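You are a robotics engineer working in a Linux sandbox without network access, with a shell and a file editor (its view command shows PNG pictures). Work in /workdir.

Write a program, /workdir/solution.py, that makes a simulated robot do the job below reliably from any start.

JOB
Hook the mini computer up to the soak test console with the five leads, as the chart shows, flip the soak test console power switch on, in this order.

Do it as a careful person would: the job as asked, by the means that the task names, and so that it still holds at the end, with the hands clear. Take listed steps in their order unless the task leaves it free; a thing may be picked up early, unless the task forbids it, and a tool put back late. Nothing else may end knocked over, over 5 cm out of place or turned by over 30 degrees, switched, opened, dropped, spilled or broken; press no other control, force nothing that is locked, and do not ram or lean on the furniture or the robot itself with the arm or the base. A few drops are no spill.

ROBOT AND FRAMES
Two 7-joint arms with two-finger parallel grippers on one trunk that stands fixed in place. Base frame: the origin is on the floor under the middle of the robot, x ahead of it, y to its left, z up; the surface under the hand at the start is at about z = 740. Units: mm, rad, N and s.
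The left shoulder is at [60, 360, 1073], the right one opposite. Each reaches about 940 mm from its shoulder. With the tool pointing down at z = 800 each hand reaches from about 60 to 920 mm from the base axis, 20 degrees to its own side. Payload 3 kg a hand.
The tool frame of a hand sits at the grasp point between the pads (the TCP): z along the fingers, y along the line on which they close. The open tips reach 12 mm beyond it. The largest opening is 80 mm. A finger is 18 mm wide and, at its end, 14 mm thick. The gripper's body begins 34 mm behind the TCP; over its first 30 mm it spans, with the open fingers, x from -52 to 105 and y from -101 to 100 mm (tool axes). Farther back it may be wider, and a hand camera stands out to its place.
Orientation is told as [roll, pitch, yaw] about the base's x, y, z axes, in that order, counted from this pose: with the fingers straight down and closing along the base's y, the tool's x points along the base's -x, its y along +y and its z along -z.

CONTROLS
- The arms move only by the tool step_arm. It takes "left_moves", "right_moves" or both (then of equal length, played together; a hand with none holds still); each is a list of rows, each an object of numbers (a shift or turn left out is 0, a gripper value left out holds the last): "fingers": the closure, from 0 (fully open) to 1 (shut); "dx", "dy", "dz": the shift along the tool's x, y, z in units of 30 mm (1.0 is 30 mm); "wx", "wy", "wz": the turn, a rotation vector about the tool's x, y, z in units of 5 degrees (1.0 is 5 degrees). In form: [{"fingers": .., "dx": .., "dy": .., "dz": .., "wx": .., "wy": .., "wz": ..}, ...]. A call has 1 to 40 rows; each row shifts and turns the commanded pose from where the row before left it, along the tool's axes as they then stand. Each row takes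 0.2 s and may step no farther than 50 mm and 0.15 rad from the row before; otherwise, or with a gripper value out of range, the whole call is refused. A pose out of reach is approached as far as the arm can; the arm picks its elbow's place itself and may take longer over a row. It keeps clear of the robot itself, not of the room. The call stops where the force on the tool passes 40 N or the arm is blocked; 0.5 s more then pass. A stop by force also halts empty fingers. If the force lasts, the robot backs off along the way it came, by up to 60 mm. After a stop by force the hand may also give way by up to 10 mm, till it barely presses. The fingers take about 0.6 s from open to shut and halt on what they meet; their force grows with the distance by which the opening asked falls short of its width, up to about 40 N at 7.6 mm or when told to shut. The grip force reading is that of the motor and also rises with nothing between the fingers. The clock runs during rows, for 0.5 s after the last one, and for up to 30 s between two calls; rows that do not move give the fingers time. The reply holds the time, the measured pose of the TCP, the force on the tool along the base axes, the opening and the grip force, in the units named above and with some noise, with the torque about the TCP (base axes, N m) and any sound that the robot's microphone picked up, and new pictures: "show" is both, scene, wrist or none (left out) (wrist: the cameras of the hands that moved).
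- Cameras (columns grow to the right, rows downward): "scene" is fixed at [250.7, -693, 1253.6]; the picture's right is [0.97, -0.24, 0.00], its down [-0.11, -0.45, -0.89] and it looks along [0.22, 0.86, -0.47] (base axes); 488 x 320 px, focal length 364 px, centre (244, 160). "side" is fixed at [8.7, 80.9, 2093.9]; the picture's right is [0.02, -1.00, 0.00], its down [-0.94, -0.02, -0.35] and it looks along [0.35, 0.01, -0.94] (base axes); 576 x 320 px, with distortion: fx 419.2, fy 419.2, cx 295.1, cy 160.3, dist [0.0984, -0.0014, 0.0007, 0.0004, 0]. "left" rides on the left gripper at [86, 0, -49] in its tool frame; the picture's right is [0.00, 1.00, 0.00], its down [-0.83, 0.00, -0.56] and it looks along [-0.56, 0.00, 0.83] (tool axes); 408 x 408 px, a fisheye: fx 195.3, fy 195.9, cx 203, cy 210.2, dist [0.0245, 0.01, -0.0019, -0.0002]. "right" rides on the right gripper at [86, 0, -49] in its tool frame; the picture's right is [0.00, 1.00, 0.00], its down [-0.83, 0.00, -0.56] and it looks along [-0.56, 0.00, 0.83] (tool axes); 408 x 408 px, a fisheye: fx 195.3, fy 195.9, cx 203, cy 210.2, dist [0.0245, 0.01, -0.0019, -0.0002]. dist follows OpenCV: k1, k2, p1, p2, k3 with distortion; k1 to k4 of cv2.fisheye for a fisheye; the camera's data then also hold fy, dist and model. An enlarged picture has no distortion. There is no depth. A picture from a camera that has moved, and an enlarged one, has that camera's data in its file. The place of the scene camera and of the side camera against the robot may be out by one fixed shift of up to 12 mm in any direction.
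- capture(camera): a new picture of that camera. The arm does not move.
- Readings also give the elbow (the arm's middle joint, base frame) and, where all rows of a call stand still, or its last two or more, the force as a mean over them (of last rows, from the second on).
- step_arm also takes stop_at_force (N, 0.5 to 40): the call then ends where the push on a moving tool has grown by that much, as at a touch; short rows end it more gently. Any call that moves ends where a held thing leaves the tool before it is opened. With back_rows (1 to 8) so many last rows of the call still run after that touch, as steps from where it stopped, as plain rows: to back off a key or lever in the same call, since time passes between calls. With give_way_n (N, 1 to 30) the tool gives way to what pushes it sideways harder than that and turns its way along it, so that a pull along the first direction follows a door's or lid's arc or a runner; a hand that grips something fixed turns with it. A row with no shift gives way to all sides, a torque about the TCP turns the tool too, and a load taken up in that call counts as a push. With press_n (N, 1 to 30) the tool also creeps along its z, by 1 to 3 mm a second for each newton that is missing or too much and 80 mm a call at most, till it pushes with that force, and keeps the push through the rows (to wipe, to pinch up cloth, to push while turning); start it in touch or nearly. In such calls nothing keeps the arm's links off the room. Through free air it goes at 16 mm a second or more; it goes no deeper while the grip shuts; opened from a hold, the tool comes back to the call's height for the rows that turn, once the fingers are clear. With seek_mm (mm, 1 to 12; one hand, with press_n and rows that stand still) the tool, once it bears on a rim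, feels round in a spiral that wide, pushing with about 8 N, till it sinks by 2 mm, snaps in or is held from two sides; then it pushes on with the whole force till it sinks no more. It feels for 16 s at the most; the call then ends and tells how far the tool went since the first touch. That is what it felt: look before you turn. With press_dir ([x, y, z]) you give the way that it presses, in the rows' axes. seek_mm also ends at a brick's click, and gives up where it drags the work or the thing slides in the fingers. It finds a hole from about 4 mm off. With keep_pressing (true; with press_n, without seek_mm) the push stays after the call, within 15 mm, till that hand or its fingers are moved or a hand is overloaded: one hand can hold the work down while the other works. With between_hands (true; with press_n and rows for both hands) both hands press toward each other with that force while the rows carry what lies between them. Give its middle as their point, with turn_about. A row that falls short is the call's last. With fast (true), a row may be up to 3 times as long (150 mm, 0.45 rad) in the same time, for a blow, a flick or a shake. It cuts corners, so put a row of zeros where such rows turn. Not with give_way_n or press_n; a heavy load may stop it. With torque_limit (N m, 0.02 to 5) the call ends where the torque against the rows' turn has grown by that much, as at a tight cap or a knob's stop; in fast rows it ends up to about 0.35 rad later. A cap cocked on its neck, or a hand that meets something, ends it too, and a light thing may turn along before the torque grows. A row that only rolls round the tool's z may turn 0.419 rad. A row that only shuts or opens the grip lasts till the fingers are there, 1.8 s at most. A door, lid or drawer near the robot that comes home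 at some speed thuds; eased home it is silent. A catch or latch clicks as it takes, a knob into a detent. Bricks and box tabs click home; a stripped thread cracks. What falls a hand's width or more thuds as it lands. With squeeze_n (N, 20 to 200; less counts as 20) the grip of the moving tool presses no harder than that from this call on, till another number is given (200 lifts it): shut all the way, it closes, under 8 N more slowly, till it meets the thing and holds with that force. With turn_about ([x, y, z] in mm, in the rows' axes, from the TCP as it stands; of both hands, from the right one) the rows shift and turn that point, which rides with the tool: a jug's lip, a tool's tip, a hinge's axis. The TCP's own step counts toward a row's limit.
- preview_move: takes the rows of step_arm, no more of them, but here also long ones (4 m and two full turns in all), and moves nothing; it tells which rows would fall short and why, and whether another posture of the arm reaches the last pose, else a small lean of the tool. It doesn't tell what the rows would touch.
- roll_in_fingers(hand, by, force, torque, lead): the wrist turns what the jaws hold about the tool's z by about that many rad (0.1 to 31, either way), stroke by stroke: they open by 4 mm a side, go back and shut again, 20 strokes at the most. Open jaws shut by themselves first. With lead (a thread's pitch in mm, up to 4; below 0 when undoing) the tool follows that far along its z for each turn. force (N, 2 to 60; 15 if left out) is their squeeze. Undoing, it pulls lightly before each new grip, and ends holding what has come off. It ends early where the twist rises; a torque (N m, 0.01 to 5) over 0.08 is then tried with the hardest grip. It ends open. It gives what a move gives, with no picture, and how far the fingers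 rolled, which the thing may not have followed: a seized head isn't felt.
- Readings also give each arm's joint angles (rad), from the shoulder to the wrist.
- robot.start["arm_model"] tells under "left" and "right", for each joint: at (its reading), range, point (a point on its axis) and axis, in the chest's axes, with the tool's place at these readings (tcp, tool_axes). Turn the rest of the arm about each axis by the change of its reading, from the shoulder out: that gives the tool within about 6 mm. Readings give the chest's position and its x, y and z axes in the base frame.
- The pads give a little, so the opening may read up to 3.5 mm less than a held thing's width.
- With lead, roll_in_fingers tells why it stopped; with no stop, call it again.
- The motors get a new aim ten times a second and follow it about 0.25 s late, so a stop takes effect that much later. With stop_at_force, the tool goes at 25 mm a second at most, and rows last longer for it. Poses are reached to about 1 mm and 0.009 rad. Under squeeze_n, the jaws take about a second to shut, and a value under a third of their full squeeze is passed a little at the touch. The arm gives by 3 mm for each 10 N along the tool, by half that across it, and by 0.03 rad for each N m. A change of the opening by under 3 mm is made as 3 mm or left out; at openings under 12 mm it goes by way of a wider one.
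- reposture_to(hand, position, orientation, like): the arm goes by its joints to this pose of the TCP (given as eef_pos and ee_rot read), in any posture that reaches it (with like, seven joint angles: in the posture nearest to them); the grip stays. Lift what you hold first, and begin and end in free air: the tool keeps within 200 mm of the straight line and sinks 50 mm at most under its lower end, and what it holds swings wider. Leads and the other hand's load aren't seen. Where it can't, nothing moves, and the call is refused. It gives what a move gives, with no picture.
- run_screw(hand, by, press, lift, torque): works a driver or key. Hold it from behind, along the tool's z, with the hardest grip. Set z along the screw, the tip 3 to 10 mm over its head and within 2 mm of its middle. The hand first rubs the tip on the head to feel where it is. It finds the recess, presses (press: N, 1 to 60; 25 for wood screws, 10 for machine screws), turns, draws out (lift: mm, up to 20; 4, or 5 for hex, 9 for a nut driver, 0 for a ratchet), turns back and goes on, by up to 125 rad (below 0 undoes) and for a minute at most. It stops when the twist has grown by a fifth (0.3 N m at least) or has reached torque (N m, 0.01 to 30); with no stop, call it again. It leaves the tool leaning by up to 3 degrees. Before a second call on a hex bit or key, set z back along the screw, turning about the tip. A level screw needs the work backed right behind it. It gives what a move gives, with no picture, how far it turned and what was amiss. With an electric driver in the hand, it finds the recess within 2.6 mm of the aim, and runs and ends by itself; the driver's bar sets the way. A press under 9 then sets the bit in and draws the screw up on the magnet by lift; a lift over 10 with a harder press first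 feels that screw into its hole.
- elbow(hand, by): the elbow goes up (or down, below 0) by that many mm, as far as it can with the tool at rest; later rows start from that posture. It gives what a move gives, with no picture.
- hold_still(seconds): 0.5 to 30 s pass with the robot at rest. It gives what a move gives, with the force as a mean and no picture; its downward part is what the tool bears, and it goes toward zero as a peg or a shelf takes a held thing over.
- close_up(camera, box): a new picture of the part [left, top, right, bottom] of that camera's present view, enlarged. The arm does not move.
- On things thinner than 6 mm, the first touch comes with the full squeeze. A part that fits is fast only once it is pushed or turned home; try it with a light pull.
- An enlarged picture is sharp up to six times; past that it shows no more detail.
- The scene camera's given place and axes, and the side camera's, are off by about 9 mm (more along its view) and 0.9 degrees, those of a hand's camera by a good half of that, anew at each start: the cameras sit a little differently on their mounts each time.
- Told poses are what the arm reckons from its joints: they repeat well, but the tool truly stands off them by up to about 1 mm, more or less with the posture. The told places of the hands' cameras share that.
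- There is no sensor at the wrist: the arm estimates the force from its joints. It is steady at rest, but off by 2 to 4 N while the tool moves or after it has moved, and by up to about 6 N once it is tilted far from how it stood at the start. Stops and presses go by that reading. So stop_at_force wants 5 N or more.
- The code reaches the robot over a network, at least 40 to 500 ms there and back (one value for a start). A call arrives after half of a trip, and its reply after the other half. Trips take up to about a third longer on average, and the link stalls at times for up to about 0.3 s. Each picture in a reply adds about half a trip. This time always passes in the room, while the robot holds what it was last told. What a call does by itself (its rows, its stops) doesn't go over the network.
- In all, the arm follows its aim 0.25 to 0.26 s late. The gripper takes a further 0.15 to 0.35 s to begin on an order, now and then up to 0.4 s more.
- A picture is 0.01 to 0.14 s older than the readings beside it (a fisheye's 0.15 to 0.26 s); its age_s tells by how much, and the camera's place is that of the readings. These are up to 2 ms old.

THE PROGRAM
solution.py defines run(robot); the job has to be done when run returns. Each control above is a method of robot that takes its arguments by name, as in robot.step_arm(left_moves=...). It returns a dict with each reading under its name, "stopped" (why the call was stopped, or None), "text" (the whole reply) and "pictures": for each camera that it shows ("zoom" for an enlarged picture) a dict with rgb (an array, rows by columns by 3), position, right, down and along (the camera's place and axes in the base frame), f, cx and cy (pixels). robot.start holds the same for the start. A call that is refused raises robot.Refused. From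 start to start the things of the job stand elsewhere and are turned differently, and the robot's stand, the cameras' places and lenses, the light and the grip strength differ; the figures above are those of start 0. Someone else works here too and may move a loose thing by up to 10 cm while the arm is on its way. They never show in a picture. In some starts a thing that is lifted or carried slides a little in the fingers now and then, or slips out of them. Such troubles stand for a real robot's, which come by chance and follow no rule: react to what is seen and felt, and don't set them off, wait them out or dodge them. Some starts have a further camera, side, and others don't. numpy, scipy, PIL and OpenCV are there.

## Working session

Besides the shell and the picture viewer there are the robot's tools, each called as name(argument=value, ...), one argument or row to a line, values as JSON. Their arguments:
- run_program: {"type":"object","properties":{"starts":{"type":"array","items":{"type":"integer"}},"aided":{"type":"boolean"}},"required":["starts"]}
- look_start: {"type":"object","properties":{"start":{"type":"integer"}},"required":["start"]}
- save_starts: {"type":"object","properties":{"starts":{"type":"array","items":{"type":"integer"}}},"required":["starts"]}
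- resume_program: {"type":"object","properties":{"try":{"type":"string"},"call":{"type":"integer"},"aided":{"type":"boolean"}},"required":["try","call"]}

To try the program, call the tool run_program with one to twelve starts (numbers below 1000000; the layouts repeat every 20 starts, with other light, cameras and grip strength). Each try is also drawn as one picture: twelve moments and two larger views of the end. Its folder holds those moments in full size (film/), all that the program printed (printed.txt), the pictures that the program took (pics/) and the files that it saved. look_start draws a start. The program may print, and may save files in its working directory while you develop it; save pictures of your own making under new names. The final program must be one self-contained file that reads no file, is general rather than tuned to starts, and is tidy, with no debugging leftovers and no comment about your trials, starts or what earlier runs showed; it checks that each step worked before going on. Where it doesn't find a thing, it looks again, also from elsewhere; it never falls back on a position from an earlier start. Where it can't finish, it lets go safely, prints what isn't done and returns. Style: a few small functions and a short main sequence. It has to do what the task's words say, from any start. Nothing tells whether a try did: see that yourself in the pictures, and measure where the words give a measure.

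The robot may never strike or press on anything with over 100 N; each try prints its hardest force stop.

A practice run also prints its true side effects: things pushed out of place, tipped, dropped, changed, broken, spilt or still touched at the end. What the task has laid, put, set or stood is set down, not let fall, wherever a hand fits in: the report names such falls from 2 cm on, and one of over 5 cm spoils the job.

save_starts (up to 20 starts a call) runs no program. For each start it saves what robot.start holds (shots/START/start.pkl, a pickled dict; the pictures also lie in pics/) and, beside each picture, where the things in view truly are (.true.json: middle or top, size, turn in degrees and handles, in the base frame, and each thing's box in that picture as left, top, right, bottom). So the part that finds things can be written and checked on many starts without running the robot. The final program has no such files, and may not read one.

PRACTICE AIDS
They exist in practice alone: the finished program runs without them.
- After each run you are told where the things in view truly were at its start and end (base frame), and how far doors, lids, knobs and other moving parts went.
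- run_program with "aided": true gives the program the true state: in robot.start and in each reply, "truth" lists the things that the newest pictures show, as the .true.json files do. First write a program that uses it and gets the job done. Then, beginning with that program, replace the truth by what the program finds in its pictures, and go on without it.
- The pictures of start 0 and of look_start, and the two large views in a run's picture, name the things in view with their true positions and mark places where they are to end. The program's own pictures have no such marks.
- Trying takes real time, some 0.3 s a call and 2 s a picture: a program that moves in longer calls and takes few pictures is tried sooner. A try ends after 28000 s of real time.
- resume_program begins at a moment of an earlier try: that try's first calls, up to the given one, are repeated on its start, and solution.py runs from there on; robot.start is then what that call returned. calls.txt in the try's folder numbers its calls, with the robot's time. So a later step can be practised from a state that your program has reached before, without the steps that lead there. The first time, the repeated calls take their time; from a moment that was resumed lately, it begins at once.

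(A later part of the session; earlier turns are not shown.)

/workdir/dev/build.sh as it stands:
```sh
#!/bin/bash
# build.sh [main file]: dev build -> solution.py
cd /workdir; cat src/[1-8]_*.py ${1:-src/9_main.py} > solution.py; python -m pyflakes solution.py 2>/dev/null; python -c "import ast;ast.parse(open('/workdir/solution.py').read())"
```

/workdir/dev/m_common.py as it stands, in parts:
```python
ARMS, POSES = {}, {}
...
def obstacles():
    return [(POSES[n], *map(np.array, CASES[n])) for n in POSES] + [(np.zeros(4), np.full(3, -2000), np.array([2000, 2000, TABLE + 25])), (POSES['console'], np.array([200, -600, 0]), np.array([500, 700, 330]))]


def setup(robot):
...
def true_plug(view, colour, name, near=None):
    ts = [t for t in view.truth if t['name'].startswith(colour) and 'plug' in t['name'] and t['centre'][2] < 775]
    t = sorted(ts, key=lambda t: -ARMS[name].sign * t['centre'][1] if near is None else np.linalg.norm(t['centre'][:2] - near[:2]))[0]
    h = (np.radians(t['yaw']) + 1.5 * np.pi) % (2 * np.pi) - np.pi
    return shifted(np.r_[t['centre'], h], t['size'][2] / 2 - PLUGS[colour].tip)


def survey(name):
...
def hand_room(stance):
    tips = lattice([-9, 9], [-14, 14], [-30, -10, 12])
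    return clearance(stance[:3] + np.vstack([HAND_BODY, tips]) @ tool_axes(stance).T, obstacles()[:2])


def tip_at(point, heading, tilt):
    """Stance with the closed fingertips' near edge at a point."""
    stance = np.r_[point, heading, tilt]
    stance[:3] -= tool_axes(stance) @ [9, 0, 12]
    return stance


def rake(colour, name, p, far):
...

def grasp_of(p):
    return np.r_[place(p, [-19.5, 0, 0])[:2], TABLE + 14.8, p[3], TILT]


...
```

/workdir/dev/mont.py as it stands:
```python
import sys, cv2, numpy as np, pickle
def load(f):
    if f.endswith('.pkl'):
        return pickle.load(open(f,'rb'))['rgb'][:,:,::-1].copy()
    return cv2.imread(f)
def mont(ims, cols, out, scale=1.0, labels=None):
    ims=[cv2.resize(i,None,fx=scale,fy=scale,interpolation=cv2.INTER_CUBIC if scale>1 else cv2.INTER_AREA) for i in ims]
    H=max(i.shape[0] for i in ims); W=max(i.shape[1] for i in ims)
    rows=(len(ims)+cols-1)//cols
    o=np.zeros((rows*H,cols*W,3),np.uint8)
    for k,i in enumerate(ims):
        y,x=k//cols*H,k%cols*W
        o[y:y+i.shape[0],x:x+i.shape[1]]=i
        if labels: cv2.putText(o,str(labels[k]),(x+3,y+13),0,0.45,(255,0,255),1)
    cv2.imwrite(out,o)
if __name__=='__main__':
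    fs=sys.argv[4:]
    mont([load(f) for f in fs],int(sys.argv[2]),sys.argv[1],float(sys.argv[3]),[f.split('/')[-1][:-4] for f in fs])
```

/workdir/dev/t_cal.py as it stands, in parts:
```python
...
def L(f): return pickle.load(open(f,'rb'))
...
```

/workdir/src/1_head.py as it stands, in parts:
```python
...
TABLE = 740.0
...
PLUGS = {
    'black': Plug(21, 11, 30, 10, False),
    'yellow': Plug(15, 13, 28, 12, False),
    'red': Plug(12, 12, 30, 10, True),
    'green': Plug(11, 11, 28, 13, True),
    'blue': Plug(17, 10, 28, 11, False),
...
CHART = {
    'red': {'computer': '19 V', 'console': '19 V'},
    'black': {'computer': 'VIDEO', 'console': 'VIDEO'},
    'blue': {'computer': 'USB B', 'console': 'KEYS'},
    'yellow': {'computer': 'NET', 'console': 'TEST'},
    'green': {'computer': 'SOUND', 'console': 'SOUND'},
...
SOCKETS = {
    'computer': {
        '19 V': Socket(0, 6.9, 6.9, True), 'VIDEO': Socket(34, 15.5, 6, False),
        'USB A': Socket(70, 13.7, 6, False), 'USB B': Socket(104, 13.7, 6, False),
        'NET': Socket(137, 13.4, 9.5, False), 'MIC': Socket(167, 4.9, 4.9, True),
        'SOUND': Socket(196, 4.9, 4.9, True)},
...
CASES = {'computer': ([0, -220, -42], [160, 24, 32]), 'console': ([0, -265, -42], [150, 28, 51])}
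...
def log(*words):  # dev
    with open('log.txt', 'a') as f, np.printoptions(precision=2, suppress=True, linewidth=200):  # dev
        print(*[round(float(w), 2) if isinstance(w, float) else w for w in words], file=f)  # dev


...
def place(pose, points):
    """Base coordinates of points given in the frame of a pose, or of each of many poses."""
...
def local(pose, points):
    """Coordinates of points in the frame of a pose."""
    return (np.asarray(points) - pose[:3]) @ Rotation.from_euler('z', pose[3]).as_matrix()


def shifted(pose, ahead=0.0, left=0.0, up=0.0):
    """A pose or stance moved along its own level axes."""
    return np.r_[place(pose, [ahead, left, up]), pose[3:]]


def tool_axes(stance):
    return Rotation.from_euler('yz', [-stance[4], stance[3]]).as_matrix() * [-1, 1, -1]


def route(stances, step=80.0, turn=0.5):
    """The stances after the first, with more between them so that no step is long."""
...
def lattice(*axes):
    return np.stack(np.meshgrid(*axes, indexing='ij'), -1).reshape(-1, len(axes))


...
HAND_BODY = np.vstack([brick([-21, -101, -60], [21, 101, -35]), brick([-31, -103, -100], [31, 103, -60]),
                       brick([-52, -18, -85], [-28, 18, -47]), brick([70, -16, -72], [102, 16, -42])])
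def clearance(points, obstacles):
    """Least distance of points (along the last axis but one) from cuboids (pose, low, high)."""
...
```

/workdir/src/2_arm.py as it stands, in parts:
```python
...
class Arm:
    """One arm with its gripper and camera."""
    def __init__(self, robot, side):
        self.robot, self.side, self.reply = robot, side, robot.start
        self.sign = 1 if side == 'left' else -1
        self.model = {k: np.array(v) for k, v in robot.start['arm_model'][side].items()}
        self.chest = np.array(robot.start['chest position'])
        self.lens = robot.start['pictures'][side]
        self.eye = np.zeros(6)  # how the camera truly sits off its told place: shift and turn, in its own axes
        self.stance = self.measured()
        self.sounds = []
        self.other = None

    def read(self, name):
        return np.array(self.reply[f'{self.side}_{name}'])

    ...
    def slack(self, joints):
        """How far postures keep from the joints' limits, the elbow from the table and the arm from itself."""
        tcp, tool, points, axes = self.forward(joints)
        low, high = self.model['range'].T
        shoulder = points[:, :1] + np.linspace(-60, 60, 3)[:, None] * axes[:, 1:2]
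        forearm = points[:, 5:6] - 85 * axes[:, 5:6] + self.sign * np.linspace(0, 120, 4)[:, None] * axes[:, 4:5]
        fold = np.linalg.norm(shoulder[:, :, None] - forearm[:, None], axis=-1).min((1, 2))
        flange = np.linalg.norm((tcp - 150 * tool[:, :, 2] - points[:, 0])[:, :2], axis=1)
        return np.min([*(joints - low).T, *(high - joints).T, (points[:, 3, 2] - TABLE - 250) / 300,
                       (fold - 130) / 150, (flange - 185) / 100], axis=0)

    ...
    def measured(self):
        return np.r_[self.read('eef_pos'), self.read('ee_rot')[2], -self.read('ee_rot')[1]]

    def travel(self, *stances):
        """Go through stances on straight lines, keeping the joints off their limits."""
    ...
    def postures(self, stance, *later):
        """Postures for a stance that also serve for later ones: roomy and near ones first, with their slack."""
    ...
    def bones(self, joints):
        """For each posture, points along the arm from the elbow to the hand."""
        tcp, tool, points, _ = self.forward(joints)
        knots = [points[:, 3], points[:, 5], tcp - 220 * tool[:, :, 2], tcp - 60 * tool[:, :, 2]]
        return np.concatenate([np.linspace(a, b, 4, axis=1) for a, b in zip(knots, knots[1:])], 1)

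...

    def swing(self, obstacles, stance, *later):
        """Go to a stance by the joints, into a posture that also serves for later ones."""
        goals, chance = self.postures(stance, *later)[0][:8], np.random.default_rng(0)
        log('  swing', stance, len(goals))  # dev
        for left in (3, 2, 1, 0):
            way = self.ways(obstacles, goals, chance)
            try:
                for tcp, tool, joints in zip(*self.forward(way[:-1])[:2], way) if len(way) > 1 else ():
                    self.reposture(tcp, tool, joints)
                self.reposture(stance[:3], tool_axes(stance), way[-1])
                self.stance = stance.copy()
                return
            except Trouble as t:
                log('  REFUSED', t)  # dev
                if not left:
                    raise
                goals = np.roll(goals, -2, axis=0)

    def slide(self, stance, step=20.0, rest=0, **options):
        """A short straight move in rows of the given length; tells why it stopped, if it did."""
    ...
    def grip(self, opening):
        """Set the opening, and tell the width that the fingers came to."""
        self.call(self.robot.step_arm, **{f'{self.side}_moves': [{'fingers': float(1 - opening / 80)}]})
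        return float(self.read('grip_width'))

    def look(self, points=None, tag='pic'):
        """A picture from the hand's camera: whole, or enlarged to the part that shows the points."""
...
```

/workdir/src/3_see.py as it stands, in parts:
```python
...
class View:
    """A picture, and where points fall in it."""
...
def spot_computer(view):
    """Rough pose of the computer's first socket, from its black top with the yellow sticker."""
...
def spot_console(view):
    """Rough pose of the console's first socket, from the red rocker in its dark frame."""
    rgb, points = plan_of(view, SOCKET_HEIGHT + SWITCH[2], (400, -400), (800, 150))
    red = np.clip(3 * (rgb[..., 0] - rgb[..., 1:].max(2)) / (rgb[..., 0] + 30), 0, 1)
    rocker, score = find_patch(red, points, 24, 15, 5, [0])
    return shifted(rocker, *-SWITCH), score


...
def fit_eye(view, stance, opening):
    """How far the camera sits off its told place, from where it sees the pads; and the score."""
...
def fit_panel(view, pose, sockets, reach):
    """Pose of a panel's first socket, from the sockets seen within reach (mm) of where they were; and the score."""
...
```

View /workdir/v/a.png

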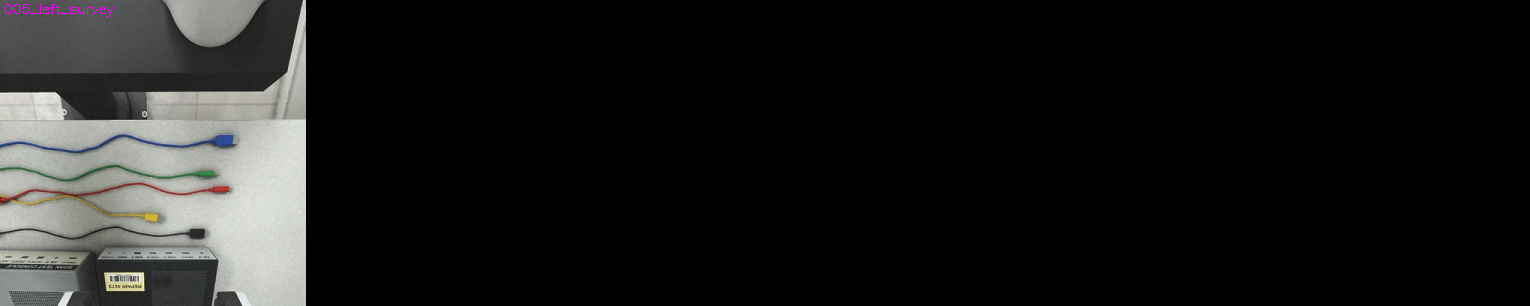

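```bash
cd /workdir
python - <<'E'
s=open('dev/m_common.py').read()
s=s.replace("def grasp_of(p):",'''def tow(colour, name, p, way):
    arm, pose, plug = ARMS[name], POSES[name], PLUGS[colour]
    log('TOW', colour, name, local(pose, p[:3]), p[3], way)
    at = shifted(p, -plug.body * 0.5)
    options = [(0, t) for t in (0.1, 0.2, 0.3, 0.4, 0.5)] + [(e, 0.5) for e in np.arange(-1, -8, -1)]
    for e, tilt in options:
        g = tip_at(place(np.r_[at[:2], TABLE, pose[3]], [e, 0, plug.height]), pose[3], tilt)
        if plug.round:
            g = shifted(g, -min(6, 0.9 / tilt))
        if hand_room(g) > 2.5:
            break
    end = shifted(g, 0, arm.sign * way)
    log('  option', e, tilt, hand_room(g), g, end)
    arm.grip(0)
    arm.swing(obstacles(), shifted(g, -20, up=100), shifted(g, up=15), g, end, shifted(end, up=60))
    arm.travel(shifted(g, up=15))
    arm.slide(shifted(g, up=-3), step=2, stop_at_force=5)
    arm.slide(shifted(arm.stance, up=-1), rest=2)
    end[2] = arm.stance[2]
    for st in route([arm.stance, end], 40):
        arm.slide(st, step=8)
        q = true_plug(arm.look(arm.stance[:3] + lattice([-10, 10], [-32, 32], [12]) @ tool_axes(arm.stance).T, 'mid_' + colour), colour, name, np.r_[arm.stance[:3], 0])
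        log('MID', q, 'rel', q[:3] - arm.read('eef_pos'), arm.read('contact_force'))
    arm.travel(shifted(arm.stance, up=60))


def grasp_of(p):''')
open('dev/m_common.py','w').write(s)
E
cat > /tmp/m.py <<'E'


def main(robot):
    setup(robot)
    tow('black', 'console', true_plug(survey('console'), 'black', 'console'), 115)
    tow('red', 'computer', true_plug(survey('computer'), 'red', 'computer'), 90)
    tow('yellow', 'computer', true_plug(survey('computer'), 'yellow', 'computer'), 90)
    rake('black', 'computer', true_plug(survey('computer'), 'black', 'computer'), 112)
    rake('yellow', 'computer', true_plug(survey('computer'), 'yellow', 'computer'), 112)
    survey('computer')
    rake('red', 'console', true_plug(survey('console'), 'red', 'console'), 150)
    survey('console')
E
cat dev/m_common.py /tmp/m.py > dev/m_x.py; dev/build.sh dev/m_x.py
```

```text
(no output)
```

run_program(
  starts=[8],
  aided=true,
)

```text
start 8: the program ran to its end; ended at 73 s after 53 calls; force stops 0; side effects: none; picture: runs/018_start8/film.png
truly, at the start (base frame, mm): red power lead middle [354.0, 169.0, 743.0]; red power plug middle [351.0, 406.0, 746.0], turned 3.0 degrees; red power plug middle [374.0, -67.0, 746.0], turned -171.0 degrees; black video lead middle [446.0, 128.0, 742.0]; black video plug middle [447.0, 366.0, 745.0], turned 0.0 degrees; black video plug middle [446.0, -111.0, 745.0], turned 180.0 degrees; blue usb lead middle [269.0, 163.0, 742.0]; blue usb plug middle [263.0, 400.0, 745.0], turned 1.0 degrees; blue usb plug middle [274.0, -74.0, 745.0], turned -179.0 degrees; yellow network lead middle [372.0, 31.0, 742.0]; yellow network plug middle [409.0, 264.0, 746.0], turned -9.0 degrees; yellow network plug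 middle [333.0, -203.0, 746.0], turned 168.0 degrees; green sound lead middle [319.0, 137.0, 742.0]; green sound plug middle [321.0, 376.0, 745.0], turned -1.0 degrees; green sound plug middle [317.0, -102.0, 745.0], turned 179.0 degrees; soak test console power switch middle [521.0, -113.0, 839.0], turned to -0.0 degrees (shut 0.0, open 26.0)
truly, at the end (base frame, mm): red power lead middle [354.0, 169.0, 743.0]; red power plug middle [351.0, 406.0, 746.0], turned 3.0 degrees; red power plug middle [374.0, -67.0, 746.0], turned -171.0 degrees; black video lead middle [446.0, 122.0, 742.0]; black video plug middle [447.0, 363.0, 745.0], turned -1.0 degrees; black video plug middle [447.0, -118.0, 745.0], turned 179.0 degrees; blue usb lead middle [269.0, 163.0, 742.0]; blue usb plug middle [263.0, 400.0, 745.0], turned 1.0 degrees; blue usb plug middle [274.0, -74.0, 745.0], turned -179.0 degrees; yellow network lead middle [372.0, 31.0, 742.0]; yellow network plug middle [409.0, 264.0, 746.0], turned -9.0 degrees; yellow network plug middle [333.0, -203.0, 746.0], turned 168.0 degrees; green sound lead middle [319.0, 137.0, 742.0]; green sound plug middle [321.0, 376.0, 745.0], turned -1.0 degrees; green sound plug middle [317.0, -102.0, 745.0], turned 179.0 degrees; soak test console power switch middle [521.0, -113.0, 839.0], turned to -0.0 degrees (shut 0.0, open 26.0)
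truly, parts that move: soak test console power switch turns from 0 (shut) to 26 (open) degrees: -0 at the start, -0 to -0 on the way, -0 at the end
Trouble('the left arm finds no clear way')
```

```bash
cd /workdir; grep -e '^[A-Z]' -e RESULT -e option -e REFUSED -e 'clearance' runs/018_start8/log.txt | cut -c1-130; python dev/mont.py v/a.png 4 0.9 runs/018_start8/*survey.pkl
```

```text
PANEL console [488.04  93.7  781.9   -0.02] 0.6812314
PANEL computer [473.89 371.19 781.66   0.  ] 0.70036435
TOW black console [ -36.65 -221.16  -36.9 ] -1.57 115
  option 0 0.4 3.81 [ 449.62 -111.59  765.56   -0.02    0.4 ] [ 446.81 -226.55  765.56   -0.02    0.4 ]
MID [ 446.73 -133.5   745.     -1.59] rel [ -1.67  16.4  -19.7 ] [-0.6  1.8 -0.7]
MID [ 446.73 -133.5   745.     -1.59] rel [ -0.97  54.9  -19.7 ] [-1.2  0.2 -0.8]
MID [ 446.73 -133.5   745.     -1.59] rel [  0.43  93.4  -19.5 ] [-0.4  0.3  0.1]
TOW red computer [-123.46   50.34  -35.66] 1.62 90
  option 0 0.1 74.0 [352.76 406.01 764.84   0.     0.1 ] [352.36 496.01 764.84   0.     0.1 ]
Traceback (most recent call last):
```

View /workdir/v/a.png

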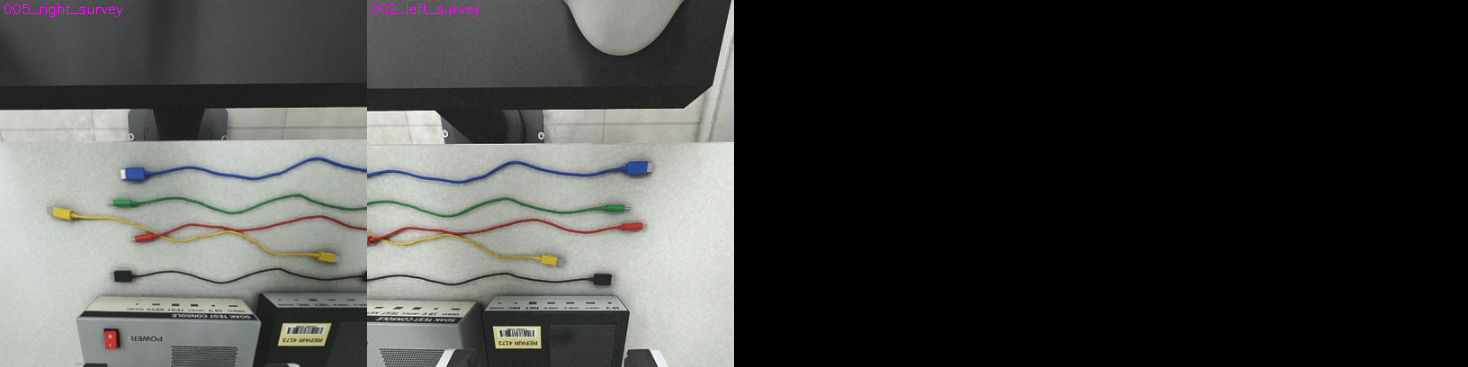

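```bash
cd /workdir; sed -n '/TOW black/,/TOW red/p' runs/018_start8/log.txt | cut -c1-150 | head -16
```

```text
TOW black console [ -36.65 -221.16  -36.9 ] -1.57 115
  option 0 0.4 3.81 [ 449.62 -111.59  765.56   -0.02    0.4 ] [ 446.81 -226.55  765.56   -0.02    0.4 ]
    r step 39.3 [ 415.4   -4.8 1022. ] [-0.    0.25 -0.01] F [-0.6  0.2 -0.2] w 0.0 q [0.48 0.02 0.25 2.14 0.17 1.17 0.65]  
  swing [ 429.62 -111.1   865.56   -0.02    0.4 ] 8
  way attempt 2 dist 2.89 slack 0.33 room 53.3
    r repo 41.0 [ 385.1   40.8 1074.9] [0.29 0.1  0.1 ] F [0.2 0.8 0. ] w 0.0 q [ 0.13 -0.19  0.66  2.26  0.49  0.98  0.43]  
    r repo 42.4 [ 375.7   55.6 1063.5] [ 0.38 -0.09  0.1 ] F [ 0.4 -0.5  1. ] w 0.0 q [-0.18 -0.38  1.02  2.38  0.8   0.78  0.21]  
    r repo 43.9 [400.   16.3 981. ] [ 0.27 -0.28  0.04] F [-1.4 -1.   0.7] w 0.0 q [-0.54 -0.56  1.44  2.5   1.09  0.57  0.  ]  
    r repo 45.4 [ 429.8 -111.8  865.4] [-0.   -0.4  -0.03] F [-1.1 -0.1 -0.2] w 0.0 q [-0.91 -0.8   1.85  2.61  1.44  0.4  -0.24]  
    r repo 46.5 [ 439.2 -111.1  823. ] [-0.   -0.4  -0.03] F [-1.  -0.4 -1.4] w 0.0 q [-1.09 -0.84  2.04  2.53  1.62  0.36 -0.37]  
    r repo 47.5 [ 449.5 -111.9  780.7] [-0.   -0.4  -0.03] F [-0.8  0.5  0. ] w 0.0 q [-1.2  -0.95  2.15  2.44  1.79  0.38 -0.49]  
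    r step 50.0 [ 449.  -111.6  765.8] [-0.   -0.4  -0.03] F [-0.8 -0.2 -0.7] w 0.0 q [-1.22 -0.99  2.18  2.42  1.85  0.39 -0.52] stopped in row 9 (ri
    r step 51.4 [ 448.8 -111.6  765.8] [-0.   -0.4  -0.03] F [-1.3 -1.2  1.5] w 0.0 q [-1.22 -0.99  2.18  2.42  1.85  0.39 -0.52]  
    r step 53.0 [ 448.3 -150.3  764.5] [ 0.   -0.4  -0.03] F [-0.7  1.8 -0.8] w 0.0 q [-1.22 -1.01  2.15  2.47  1.96  0.44 -0.66]  
    r hold 54.1 [ 448.4 -149.9  764.7] [-0.   -0.4  -0.03] F [-0.6  1.8 -0.7] w 0.0 q [-1.22 -1.01  2.15  2.47  1.96  0.44 -0.66]  
  pic 6 mid_black
```

```bash
cd /workdir; cat > dev/t_map.py <<'E'
from t_cal import *
class R: pass
r=R(); r.start=L('shots/8/start.pkl')
A=[Arm(r,'left'),Arm(r,'right')]
print(A[0].model['point'].round(0), A[0].model['range'])
ys=[560,480,400,320,240,160,80,0,-80,-160,-240,-320]
for nm,h,t in (('slide t.1',0,.1),('slide t.45',0,.45),('slide t-.3',0,-.3),('pickL',1.57,.17),('pickR',-1.57,.17)):
    print(nm,'    '.join(f'{y:4d}' for y in ys))
    for x in (260,310,360,420,500,600):
        o=f'  x{x} '
        for y in ys:
            if nm=='pickL' and y<160 or nm=='pickR' and y>80: o+='        '; continue
            g=np.array([x,y,756,h,t]); c=[]
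            for a in A:
                later=[shifted(g,up=60)]
                if nm[0]=='p': later+=[np.array([max(x+60,480)-50,270 if h>0 else -50,815,0,.17]),np.array([max(x+60,480)-20,270 if h>0 else -50,790,0,.17])]
                s=a.postures(g,*later)[1]; c.append(s.max() if len(s) else 0)
            o+=f' {min(99,int(100*c[0])):3d}/{min(99,int(100*c[1])):<3d}'
        print(o)
E
cd dev; time python t_map.py 2>&1 | tail -50 || true; cd ..
```

```text
Traceback (most recent call last):
  File "/workdir/dev/t_map.py", line 3, in <module>
    r=R(); r.start=L('shots/8/start.pkl')
                   ~^^^^^^^^^^^^^^^^^^^^^
  File "/workdir/dev/t_cal.py", line 6, in L
    def L(f): return pickle.load(open(f,'rb'))
                                 ~~~~^^^^^^^^
FileNotFoundError: [Errno 2] No such file or directory: 'shots/8/start.pkl'
real	0m0.316s
user	0m0.473s
sys	0m0.029s
```

```bash
cd /workdir; time timeout 560 python dev/t_map.py 2>&1 | tail -52
```

```text
[[ 60. 360.   0.]
 [ 60. 360.   0.]
 [-52. 371. 296.]
 [ 24. 353. 324.]
 [407. 269. 330.]
 [407. 269. 330.]
 [493. 251. 223.]] [[-2.86  2.86]
 [-1.73  1.73]
 [-2.86  2.86]
 [ 0.1   3.04]
 [-2.86  2.86]
 [-0.58  3.12]
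 [-3.65  2.08]]
slide t.1  560     480     400     320     240     160      80       0     -80    -160    -240    -320
  x260   25/0     8/0     3/36    2/68   24/85   27/84   25/67   45/41   67/14   84/27   85/24   68/0  
  x310   18/0     6/0     0/23    9/64   25/83   22/90   34/70   53/52   70/25   90/22   82/25   64/8  
  x360   29/0    18/0    12/0    12/58   24/79   29/92   44/79   61/61   79/38   92/29   79/24   58/12 
  x420   44/0    34/0    29/0    29/47   34/72   44/87   57/87   73/73   87/57   87/44   72/34   47/29 
  x500   65/0    57/0    52/0    52/10   57/59   65/77   75/89   87/86   89/75   77/65   59/57   10/52 
  x600   90/0    84/0    81/0    81/0    83/22   88/57   91/73   84/84   73/92   57/88   22/83    0/81 
slide t.45  560     480     400     320     240     160      80       0     -80    -160    -240    -320
  x260   22/0     0/0     0/39    0/60    0/70   23/69   34/61   41/34   61/34   68/22   70/0    59/0  
  x310   28/0    13/0     0/32    0/59   12/72   30/76   38/64   47/44   64/38   76/30   72/12   60/0  
  x360   35/0    24/0    18/20   15/58   24/71   40/78   43/68   55/55   68/44   78/39   71/24   57/15 
  x420   46/0    39/0    33/0    31/53   38/69   50/78   54/70   65/65   70/54   78/50   69/38   52/31 
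  x500   64/0    57/0    49/0    49/36   55/63   63/75   70/67   72/72   67/70   75/63   63/55   36/49 
  x600   85/0    78/0    75/0    76/0    78/42   69/63   69/75   69/69   75/69   63/69   42/78    0/76 
slide t-.3  560     480     400     320     240     160      80       0     -80    -160    -240    -320
  x260   20/0     8/0     2/0     2/61    9/82   22/95   38/76   57/57   76/36   95/20   82/8    61/2  
  x310   32/0    21/0    17/0    17/54   23/77   34/92   49/85   67/67   85/47   92/32   77/22   54/17 
  x360   45/0    35/0    32/0    32/44   37/71   47/87   60/93   77/77   93/60   87/45   71/35   44/31 
  x420   63/0    54/0    49/0    50/11   54/61   63/79   76/92   88/88   92/76   79/63   61/54   11/49 
  x500   84/0    77/0    73/0    74/0    77/37   84/65   94/80   91/91   80/94   65/84   37/77    0/74 
  x600   88/0    92/0    94/0    94/0    92/0    88/23   82/57   72/72   57/82   23/88    0/92    0/94 
pickL  560     480     400     320     240     160      80       0     -80    -160    -240    -320
  x260   20/0    19/0    15/48   21/66   14/66   15/66                                                 
  x310   20/0    20/0    20/40   16/66   11/66   24/66                                                 
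  x360   22/0    19/0    15/28   17/63   24/66   31/66                                                 
  x420   29/0    29/0    30/0    31/54   33/66   33/66                                                 
  x500   52/0    52/0    52/0    53/32   54/48   54/48                                                 
  x600   75/0    77/0    76/0    78/0    72/0    64/0                                                  
pickR  560     480     400     320     240     160      80       0     -80    -160    -240    -320
  x260                                                   23/11   42/22   63/22   79/0    81/0    72/0  
  x310                                                   32/17   50/29   69/37   82/6    81/0    68/0  
  x360                                                   43/21   59/34   78/48   82/29   79/7    63/0  
  x420                                                   57/25   72/38   82/53   82/51   74/35   54/26 
  x500                                                   74/26   85/41   89/56   78/69   62/62   32/57 
  x600                                                   79/23   78/39   74/54   59/64   32/72    0/81 
real	0m22.637s
user	0m22.807s
sys	0m0.020s
```

```bash
cd /workdir
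python - <<'E'
s=open('src/2_arm.py').read()
s=s.replace("""        flange = np.linalg.norm((tcp - 150 * tool[:, :, 2] - points[:, 0])[:, :2], axis=1)
""","""        flange = np.linalg.norm(abs(tcp - 150 * tool[:, :, 2])[:, :2] - abs(points[:, 0, :2]), axis=1)
""")
s=s.replace('''        """For each posture, points along the arm from the elbow to the hand."""''','''        """For each posture, points along the arm from the shoulder to the hand."""''')
s=s.replace("knots = [points[:, 3], points[:, 5],","knots = [points[:, 0], points[:, 3], points[:, 5],")
s=s.replace("""    def swing(self, obstacles, stance, *later):
        \"\"\"Go to a stance by the joints, into a posture that also serves for later ones.\"\"\"
        goals, chance = self.postures(stance, *later)[0][:8], np.random.default_rng(0)
        log('  swing', stance, len(goals))  # dev
""","""    def swing(self, obstacles, stance, goals):
        \"\"\"Go to a stance by the joints, into one of the goal postures.\"\"\"
        goals, chance = goals[:8], np.random.default_rng(0)
        log('  swing', self.side, stance, len(goals))  # dev
""")
s=s.replace("        self.other = None\n","        self.other = None\n        self.parking = np.array([380, 620 * self.sign, 1130, 0.5 * self.sign, 0])\n")
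open('src/2_arm.py','w').write(s)
E
cat > src/5_bench.py <<'E'
# ---------------------------------------------------------------- the bench

class Bench:
    """The two arms, and what is known of the things on the table."""

    def __init__(self, robot):
        left, right = self.arms = Arm(robot, 'left'), Arm(robot, 'right')
        left.other, right.other = right, left
        self.arm = left       # the one at work
        self.shunned = None   # the one that has just failed
        self.cases = {'computer': spot_computer(View(left.lens, left.eye))[0],
                      'console': spot_console(View(right.lens, right.eye))[0]}
        self.seated = set()   # (colour, case)

    def socket(self, colour, case):
        """Pose of the socket that the chart gives to a lead."""
        return shifted(self.cases[case], left=-SOCKETS[case][CHART[colour][case]].along)

    def solids(self):
        """The cases and the plugs in them."""
        return ([(pose, *np.array(CASES[case])) for case, pose in self.cases.items()]
                + [(self.socket(*plug), np.array([-42, -10, -6]), np.array([0, 10, 6])) for plug in self.seated])

    def obstacles(self):
        """What a swinging arm keeps off: also the table with the leads, and the chart behind the cases."""
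        return self.solids() + [(np.zeros(4), np.full(3, -2000), np.array([2000, 2000, TABLE + 25])),
                                (self.cases['console'], np.array([200, -600, 0]), np.array([500, 700, 330]))]

    def room(self, stance, opening=0):
        """How far a hand at a stance keeps from the cases and the plugs in them."""
        fingers = lattice([-9, 9], np.array([-1, 1]) * (opening / 2 + 14), [-30, -10, 12])
        return clearance(stance[:3] + np.vstack([HAND_BODY, fingers]) @ tool_axes(stance).T, self.solids())

    def park(self, arm):
        if np.linalg.norm(arm.stance - arm.parking) > 5:
            arm.swing(self.obstacles(), arm.parking, arm.postures(arm.parking)[0])

    def enlist(self, *stances):
        """Park one arm and send the other, the one that has more room for all these stances, to the first."""
        offers = [(arm, *arm.postures(*stances)) for arm in self.arms]
        arm, goals, slack = max(offers, key=lambda offer: (len(offer[1]) > 0) * (
            2 + min(offer[2].max(initial=0), 0.4) + 0.1 * (offer[0] is self.arm) - (offer[0] is self.shunned)))
        log('  enlist', [(o[0].side, round(o[2].max(initial=0), 2)) for o in offers])  # dev
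        self.arm = arm
        self.park(arm.other)
        arm.swing(self.obstacles(), stances[0], goals)
        return arm


E
cat > dev/m_common.py <<'E'
def setup(robot):
    b = Bench(robot)
    for name, arm in zip(b.cases, b.arms):
        st = np.r_[place(b.cases[name], [-10, 170 if arm.sign > 0 else -400, 50]), 0, -0.35]
        arm.swing(b.obstacles(), st, arm.postures(st)[0])
        w = arm.grip(36)
        v = arm.look(arm.stance[:3] + lattice([-9, 9], [-36, 36], [-6, 12]) @ tool_axes(arm.stance).T, 'pads')
        arm.eye[:3], sc = fit_eye(v, arm.measured(), w)
        arm.grip(80)
        b.park(arm)
    for name in b.cases:
        arm = b.enlist(np.r_[place(b.cases[name], [-60, -95, 130]), 0, 0.05])
        v = arm.look(place(b.cases[name], lattice([0], [50, -245], [-20, 20])), 'panel')
        b.cases[name], sc = fit_panel(v, b.cases[name], list(SOCKETS[name].values()), 45)
        log('PANEL', name, b.cases[name], sc, arm.side)
    return b


SIDE = {'computer': 1, 'console': -1}


def true_plug(view, colour, name, near=None):
    ts = [t for t in view.truth if t['name'].startswith(colour) and 'plug' in t['name'] and t['centre'][2] < 775]
    t = sorted(ts, key=lambda t: -SIDE[name] * t['centre'][1] if near is None else np.linalg.norm(t['centre'][:2] - near[:2]))[0]
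    h = (np.radians(t['yaw']) + 1.5 * np.pi) % (2 * np.pi) - np.pi
    return shifted(np.r_[t['centre'], h], t['size'][2] / 2 - PLUGS[colour].tip)


def survey(b, name):
    pose = b.cases[name]
    arm = b.enlist(np.r_[place(pose, [-80, -100, 230]), 0, -0.2])
    arm.grip(80)
    return arm.look(place(pose, lattice([-290, 20], [130, -330], [-40])), 'survey')


def tip_at(point, heading, tilt):
    """Stance with the closed fingertips' near edge at a point."""
    stance = np.r_[point, heading, tilt]
    stance[:3] -= tool_axes(stance) @ [9, 0, 12]
    return stance


def rake(b, colour, name, p, far):
    pose, plug = b.cases[name], PLUGS[colour]
    log('RAKE', colour, name, local(pose, p[:3]), p[3], far)
    at = shifted(p, -plug.body * 0.7)
    behind = plug.width / 2 + 3 + 14 * abs(np.cos(p[3] - pose[3]))
    options = [(behind, 4.5, t) for t in (0.2, 0.3, 0.4, 0.45)] + [(e, plug.height, 0.5) for e in np.arange(plug.width / 2 - 4, -5, -1)]
    for e, h, tilt in options:
        g = tip_at(place(np.r_[at[:2], TABLE, pose[3]], [e, 0, h]), pose[3], tilt)
        if b.room(g) > 2.5:
            break
    pressing = h > 5
    way = 30 if pressing else far + 18 + local(pose, at[:3])[0] + e - plug.width / 2
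    end = shifted(g, -way)
    if not pressing:
        end = tip_at(end[:3] + tool_axes(end) @ [9, 0, 12], pose[3], 0.2)
    log('  option', e, h, tilt, b.room(g), g, end)
    arm = b.enlist(shifted(g, -20, up=80), shifted(g, up=15), g, end, shifted(end, up=50))
    arm.grip(0)
    arm.travel(shifted(g, up=15))
    arm.slide(shifted(g, up=-3 * pressing), step=2, stop_at_force=6)
    if pressing:
        arm.slide(shifted(arm.stance, up=-2.7))
        end[2] = arm.stance[2]
    arm.slide(end, step=8)
    arm.slide(shifted(end, 3, up=14))
    if not pressing:
        q = true_plug(arm.look(arm.stance[:3] + lattice([-10, 10], [-32, 32], [12]) @ tool_axes(arm.stance).T, 'mid_' + colour), colour, name, np.r_[arm.stance[:3], 0])
        log('MID', local(pose, q[:3]), q[3])
        back = tip_at(place(np.r_[at[:2], TABLE, pose[3]], [-way + e - plug.width - 18 - 10, 0, 4.5]), pose[3], 0.1)
        arm.slide(shifted(back, up=14))
        arm.slide(back, step=2, stop_at_force=6)
        arm.slide(shifted(arm.stance, 28), step=8)
        arm.slide(shifted(arm.stance, -3, up=14))
    arm.travel(shifted(arm.stance, up=50))


def tow(b, colour, name, p, way):
    pose, plug = b.cases[name], PLUGS[colour]
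    log('TOW', colour, name, local(pose, p[:3]), p[3], way)
    at = shifted(p, -plug.body * 0.5)
    options = [(0, t) for t in (0.0, 0.1, 0.2, 0.3, 0.4, 0.5)] + [(e, 0.5) for e in np.arange(-1, -8, -1)]
    for e, tilt in options:
        g = tip_at(place(np.r_[at[:2], TABLE, pose[3]], [e, 0, plug.height]), pose[3], tilt)
        g = shifted(g, -9 if tilt == 0 else -5 * plug.round)
        if b.room(g) > 2.5:
            break
    end = shifted(g, 0, SIDE[name] * way)
    log('  option', e, tilt, b.room(g), g, end)
    arm = b.enlist(shifted(g, -20, up=80), shifted(g, up=15), g, end, shifted(end, up=50))
    arm.grip(0)
    arm.travel(shifted(g, up=15))
    arm.slide(shifted(g, up=-4), step=2, stop_at_force=5)
    arm.slide(shifted(arm.stance, up=-2.7), rest=2)
    end[2] = arm.stance[2]
    for st in route([arm.stance, end], 40):
        arm.slide(st, step=8)
        q = true_plug(arm.look(arm.stance[:3] + lattice([-10, 10], [-32, 32], [12]) @ tool_axes(arm.stance).T, 'mid_' + colour), colour, name, np.r_[arm.stance[:3], 0])
        log('MID', q, 'rel', q[:3] - arm.read('eef_pos'), arm.read('contact_force'))
    arm.travel(shifted(arm.stance, up=50))


def run(robot):
    try:
        main(robot)
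    except Exception as t:
        import traceback
        log(traceback.format_exc())
        print(repr(t))
E
cat > /tmp/m.py <<'E'


def main(robot):
    b = setup(robot)
    for f, c, n, w in ((tow, 'black', 'console', 115), (tow, 'red', 'computer', 90), (tow, 'yellow', 'computer', 90), (rake, 'black', 'computer', 112),
                       (rake, 'yellow', 'computer', 112), (rake, 'red', 'console', 150), (rake, 'black', 'console', 112)):
        try:
            f(b, c, n, true_plug(survey(b, n), c, n), w)
        except Trouble as t:
            log('TROUBLE', t)
    survey(b, 'console')
E
cat dev/m_common.py /tmp/m.py > dev/m_x.py; dev/build.sh dev/m_x.py
```

```text
(no output)
```

run_program(
  starts=[8],
  aided=true,
)

```text
start 8: the program ran to its end; ended at 110 s after 79 calls; force stops 1, the hardest at 40 N; side effects: none; picture: runs/019_start8/film.png
truly, at the start (base frame, mm): red power lead middle [354.0, 169.0, 743.0]; red power plug middle [351.0, 406.0, 746.0], turned 3.0 degrees; red power plug middle [374.0, -67.0, 746.0], turned -171.0 degrees; black video lead middle [446.0, 128.0, 742.0]; black video plug middle [447.0, 366.0, 745.0], turned 0.0 degrees; black video plug middle [446.0, -111.0, 745.0], turned 180.0 degrees; blue usb lead middle [269.0, 163.0, 742.0]; blue usb plug middle [263.0, 400.0, 745.0], turned 1.0 degrees; blue usb plug middle [274.0, -74.0, 745.0], turned -179.0 degrees; yellow network lead middle [372.0, 31.0, 742.0]; yellow network plug middle [409.0, 264.0, 746.0], turned -9.0 degrees; yellow network plug middle [333.0, -203.0, 746.0], turned 168.0 degrees; green sound lead middle [319.0, 137.0, 742.0]; green sound plug middle [321.0, 376.0, 745.0], turned -1.0 degrees; green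 sound plug middle [317.0, -102.0, 745.0], turned 179.0 degrees; soak test console power switch middle [521.0, -113.0, 839.0], turned to -0.0 degrees (shut 0.0, open 26.0)
truly, at the end (base frame, mm): red power lead middle [341.0, 169.0, 743.0]; red power plug middle [351.0, 407.0, 746.0], turned 2.0 degrees; red power plug middle [321.0, -68.0, 747.0], turned 174.0 degrees; black video lead middle [443.0, 88.0, 742.0]; black video plug middle [446.0, 327.0, 745.0], turned -1.0 degrees; black video plug middle [426.0, -150.0, 745.0], turned 173.0 degrees; blue usb lead middle [269.0, 163.0, 742.0]; blue usb plug middle [263.0, 400.0, 745.0], turned 1.0 degrees; blue usb plug middle [275.0, -74.0, 745.0], turned -178.0 degrees; yellow network lead middle [347.0, 33.0, 742.0]; yellow network plug middle [409.0, 263.0, 746.0], turned -12.0 degrees; yellow network plug middle [330.0, -200.0, 746.0], turned -170.0 degrees; green sound lead middle [317.0, 137.0, 742.0]; green sound plug middle [321.0, 376.0, 746.0], turned -1.0 degrees; green sound plug middle [298.0, -101.0, 746.0], turned 172.0 degrees; soak test console power switch middle [521.0, -113.0, 839.0], turned to -0.0 degrees (shut 0.0, open 26.0)
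truly, parts that move: soak test console power switch turns from 0 (shut) to 26 (open) degrees: -0 at the start, -0 to -0 on the way, -0 at the end
```

```bash
cd /workdir; grep -e '^[A-Z]' -e RESULT -e option -e REFUSED runs/019_start8/log.txt | cut -c1-130; python dev/mont.py v/a.png 4 0.9 runs/019_start8/*survey.pkl
```

```text
PANEL computer [476.27 370.59 781.62  -0.  ] 0.6368849 right
PANEL console [488.13  93.5  781.88  -0.02] 0.68011737 right
TOW black console [ -36.78 -220.96  -36.88] -1.57 115
  option 0 0.4 3.93 [ 449.62 -111.59  765.56   -0.02    0.4 ] [ 446.82 -226.55  765.56   -0.02    0.4 ]
MID [ 446.73 -146.5   745.     -1.59] rel [ -1.37   1.7  -20.6 ] [-1.9  5.8  8.9]
MID [ 448.27 -166.5   745.     -1.55] rel [  0.77   9.7  -21.  ] [-1.6 -0.7 -0.6]
MID [ 448.27 -166.5   745.     -1.55] rel [  1.77  59.7  -20.4 ] [ 0.1 -0.8 -0.4]
TROUBLE the right arm finds no clear way
TROUBLE the right arm finds no clear way
TROUBLE the right arm finds no clear way
TROUBLE the right arm finds no clear way
RAKE red console [-107.49 -177.98  -35.88] -1.41 150
  option 11.53 4.5 0.2 51.69 [391.02 -61.51 758.05  -0.02   0.2 ] [328.79 -60.   758.05  -0.02   0.2 ]
MID [-168.39 -179.56  -35.88] -1.68
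RAKE black console [ -33.54 -260.89  -36.88] -1.55 112
  option 6.5 11 0.5 2.66 [ 456.55 -145.71  765.85   -0.02    0.5 ] [ 426.56 -144.98  765.85   -0.02    0.5 ]
```

View /workdir/v/a.png

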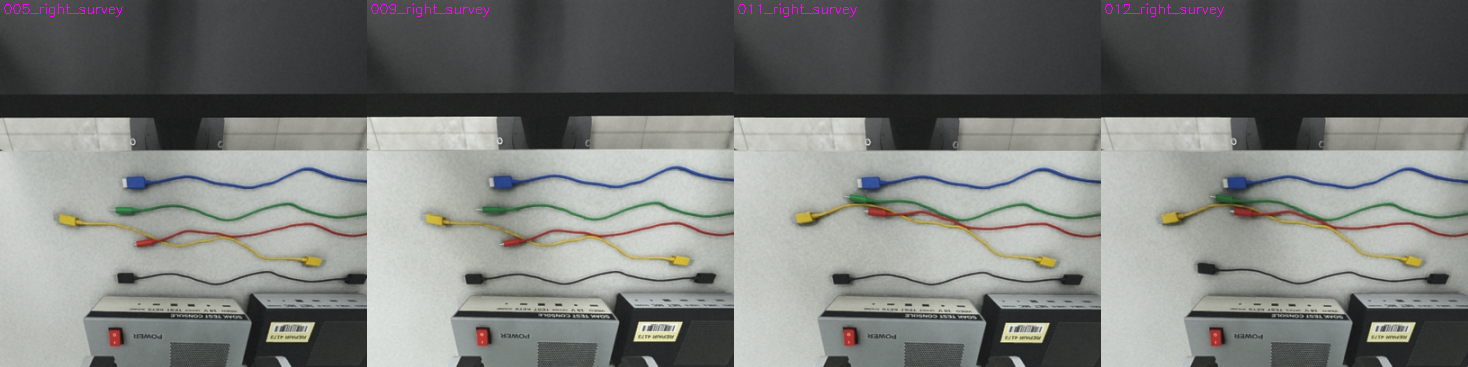

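```bash
cd /workdir; sed -n '/TOW black/,$p' runs/019_start8/log.txt | grep -v -e 'repo' -e hold -e pic | sed 's/ q \[[^]]*\]//' | cut -c1-190 | head -60; python dev/mont.py v/a.png 4 0.7 runs/019_start8/*mid*.pkl
```

```text
TOW black console [ -36.78 -220.96  -36.88] -1.57 115
  option 0 0.4 3.93 [ 449.62 -111.59  765.56   -0.02    0.4 ] [ 446.82 -226.55  765.56   -0.02    0.4 ]
  enlist [('left', np.float64(0.72)), ('right', np.float64(0.39))]
  swing right [ 429.62 -111.1   845.56   -0.02    0.4 ] 8
  way attempt 7 dist 3.15 slack 0.39 room 39.75
    r step 42.6 [ 429.1 -111.2  844.9] [ 0.   -0.4  -0.03] F [-1.  -0.9  0.6] w 0.0  
    r step 46.4 [ 449.6 -111.7  765.7] [ 0.   -0.4  -0.03] F [-1.  -0.8  1.1] w 0.0 stopped in row 10 (right hand): the force on the tool changed by as much as was asked; the commanded pose 
    r step 47.6 [ 449.3 -111.8  765.7] [ 0.   -0.4  -0.03] F [ 0.1 -0.8  5.8] w 0.0  
    r step 49.2 [ 448.1 -148.2  765.6] [ 0.01 -0.4  -0.03] F [-1.8  5.7  9. ] w 0.0  
MID [ 446.73 -146.5   745.     -1.59] rel [ -1.37   1.7  -20.6 ] [-1.9  5.8  8.9]
    r step 52.1 [ 447.3 -176.   765.8] [ 0.01 -0.4  -0.02] F [-0.8  0.1 -0.3] w 6.9 stopped in row 5 (right hand): the force on the tool passed its limit at 40 N (the readings are from after
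MID [ 448.27 -166.5   745.     -1.55] rel [  0.77   9.7  -21.  ] [-1.6 -0.7 -0.6]
    r step 55.5 [ 446.5 -226.5  765.4] [ 0.01 -0.4  -0.02] F [ 0.2 -0.5 -0.4] w 0.0  
MID [ 448.27 -166.5   745.     -1.55] rel [  1.77  59.7  -20.4 ] [ 0.1 -0.8 -0.4]
  enlist [('left', np.float64(0.48)), ('right', np.float64(0.94))]
  swing right [ 396.06  270.77 1011.62    0.     -0.2 ] 8
TROUBLE the right arm finds no clear way
  enlist [('left', np.float64(0.48)), ('right', np.float64(0.94))]
  swing right [ 396.06  270.77 1011.62    0.     -0.2 ] 8
TROUBLE the right arm finds no clear way
  enlist [('left', np.float64(0.48)), ('right', np.float64(0.94))]
  swing right [ 396.06  270.77 1011.62    0.     -0.2 ] 8
TROUBLE the right arm finds no clear way
  enlist [('left', np.float64(0.48)), ('right', np.float64(0.94))]
  swing right [ 396.06  270.77 1011.62    0.     -0.2 ] 8
TROUBLE the right arm finds no clear way
  enlist [('left', np.float64(0.91)), ('right', np.float64(0.9))]
  swing right [ 405.73   -4.53 1011.88    0.     -0.2 ] 8
  way attempt 9 dist 1.92 slack 0.9 room 17.1
    r step 68.8 [ 405.3   -4.5 1011.6] [ 0.   0.2 -0. ] F [-0.5 -1.7 -2.6] w 80.0  
RAKE red console [-107.49 -177.98  -35.88] -1.41 150
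  option 11.53 4.5 0.2 51.69 [391.02 -61.51 758.05  -0.02   0.2 ] [328.79 -60.   758.05  -0.02   0.2 ]
  enlist [('left', np.float64(0.69)), ('right', np.float64(0.34))]
  swing right [371.02 -61.02 838.05  -0.02   0.2 ] 8
  way attempt 0 dist 1.09 slack 0.4 room 61.29
    r step 73.6 [370.8 -60.7 837.9] [ 0.   -0.2  -0.02] F [ 0.2 -0.1 -0.4] w 0.0  
    r step 77.1 [390.9 -61.9 757.8] [ 0.   -0.2  -0.02] F [ 0.4 -0.7  0.2] w 0.0  
    r step 79.3 [328.4 -59.7 757.7] [ 0.   -0.2  -0.02] F [ 2.2 -2.4 -0.6] w 0.0  
    r step 80.1 [331.  -60.1 771.2] [ 0.   -0.2  -0.02] F [-1.8  0.4 -3.4] w 0.0  
MID [-168.39 -179.56  -35.88] -1.68
    r step 82.8 [289.6 -59.  771. ] [-0.   -0.1  -0.02] F [ 1.3 -0.4 -0.5] w 0.0  
    r step 84.7 [290.4 -58.9 763.2] [-0.   -0.1  -0.02] F [-0.5  0.1  1.6] w 0.0 stopped in row 6 (right hand): the force on the tool changed by as much as was asked; the commanded pose now 
    r step 86.1 [318.1 -59.9 763.7] [-0.   -0.1  -0.02] F [-1.7 -0.7  0.7] w 0.0  
    r step 87.1 [315.  -59.8 776.9] [-0.   -0.1  -0.02] F [ 0.   0.  -0.5] w 0.0  
  enlist [('left', np.float64(0.91)), ('right', np.float64(0.9))]
  swing right [ 405.73   -4.53 1011.88    0.     -0.2 ] 8
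  way attempt 0 dist 1.1 slack 0.88 room 49.38
    r step 91.7 [ 405.9   -4.8 1011.8] [-0.   0.2  0. ] F [-1.4 -0.1 -0.4] w 80.0  
RAKE black console [ -33.54 -260.89  -36.88] -1.55 112
  option 6.5 11 0.5 2.66 [ 456.55 -145.71  765.85   -0.02    0.5 ] [ 426.56 -144.98  765.85   -0.02    0.5 ]
  enlist [('left', np.float64(0.74)), ('right', np.float64(0.49))]
  swing right [ 436.55 -145.23  845.85   -0.02    0.5 ] 8
  way attempt 0 dist 1.81 slack 0.38 room 37.58
    r step 96.8 [ 436.7 -145.2  845.6] [ 0.   -0.5  -0.02] F [-2.2  1.3  0.1] w 0.0  
    r step 100.5 [ 456.8 -145.9  766.1] [ 0.   -0.5  -0.02] F [-0.2 -1.2  1. ] w 0.0 stopped in row 9 (right hand): the force on the tool changed by as much as was asked; the commanded pose 
    r step 101.3 [ 456.6 -145.9  766.1] [ 0.   -0.5  -0.02] F [-3.2 -0.8 10.5] w 0.0  
    r step 102.7 [ 427.  -145.3  765.9] [ 0.   -0.51 -0.02] F [ 5.5 -0.2  8. ] w 0.0  
    r step 103.5 [ 428.7 -145.1  776.3] [ 0.   -0.5  -0.02] F [ 0.6 -2.1 -2.1] w 0.0  
  enlist [('left', np.float64(0.91)), ('right', np.float64(0.9))]
  swing right [ 405.73   -4.53 1011.88    0.     -0.2 ] 8
```

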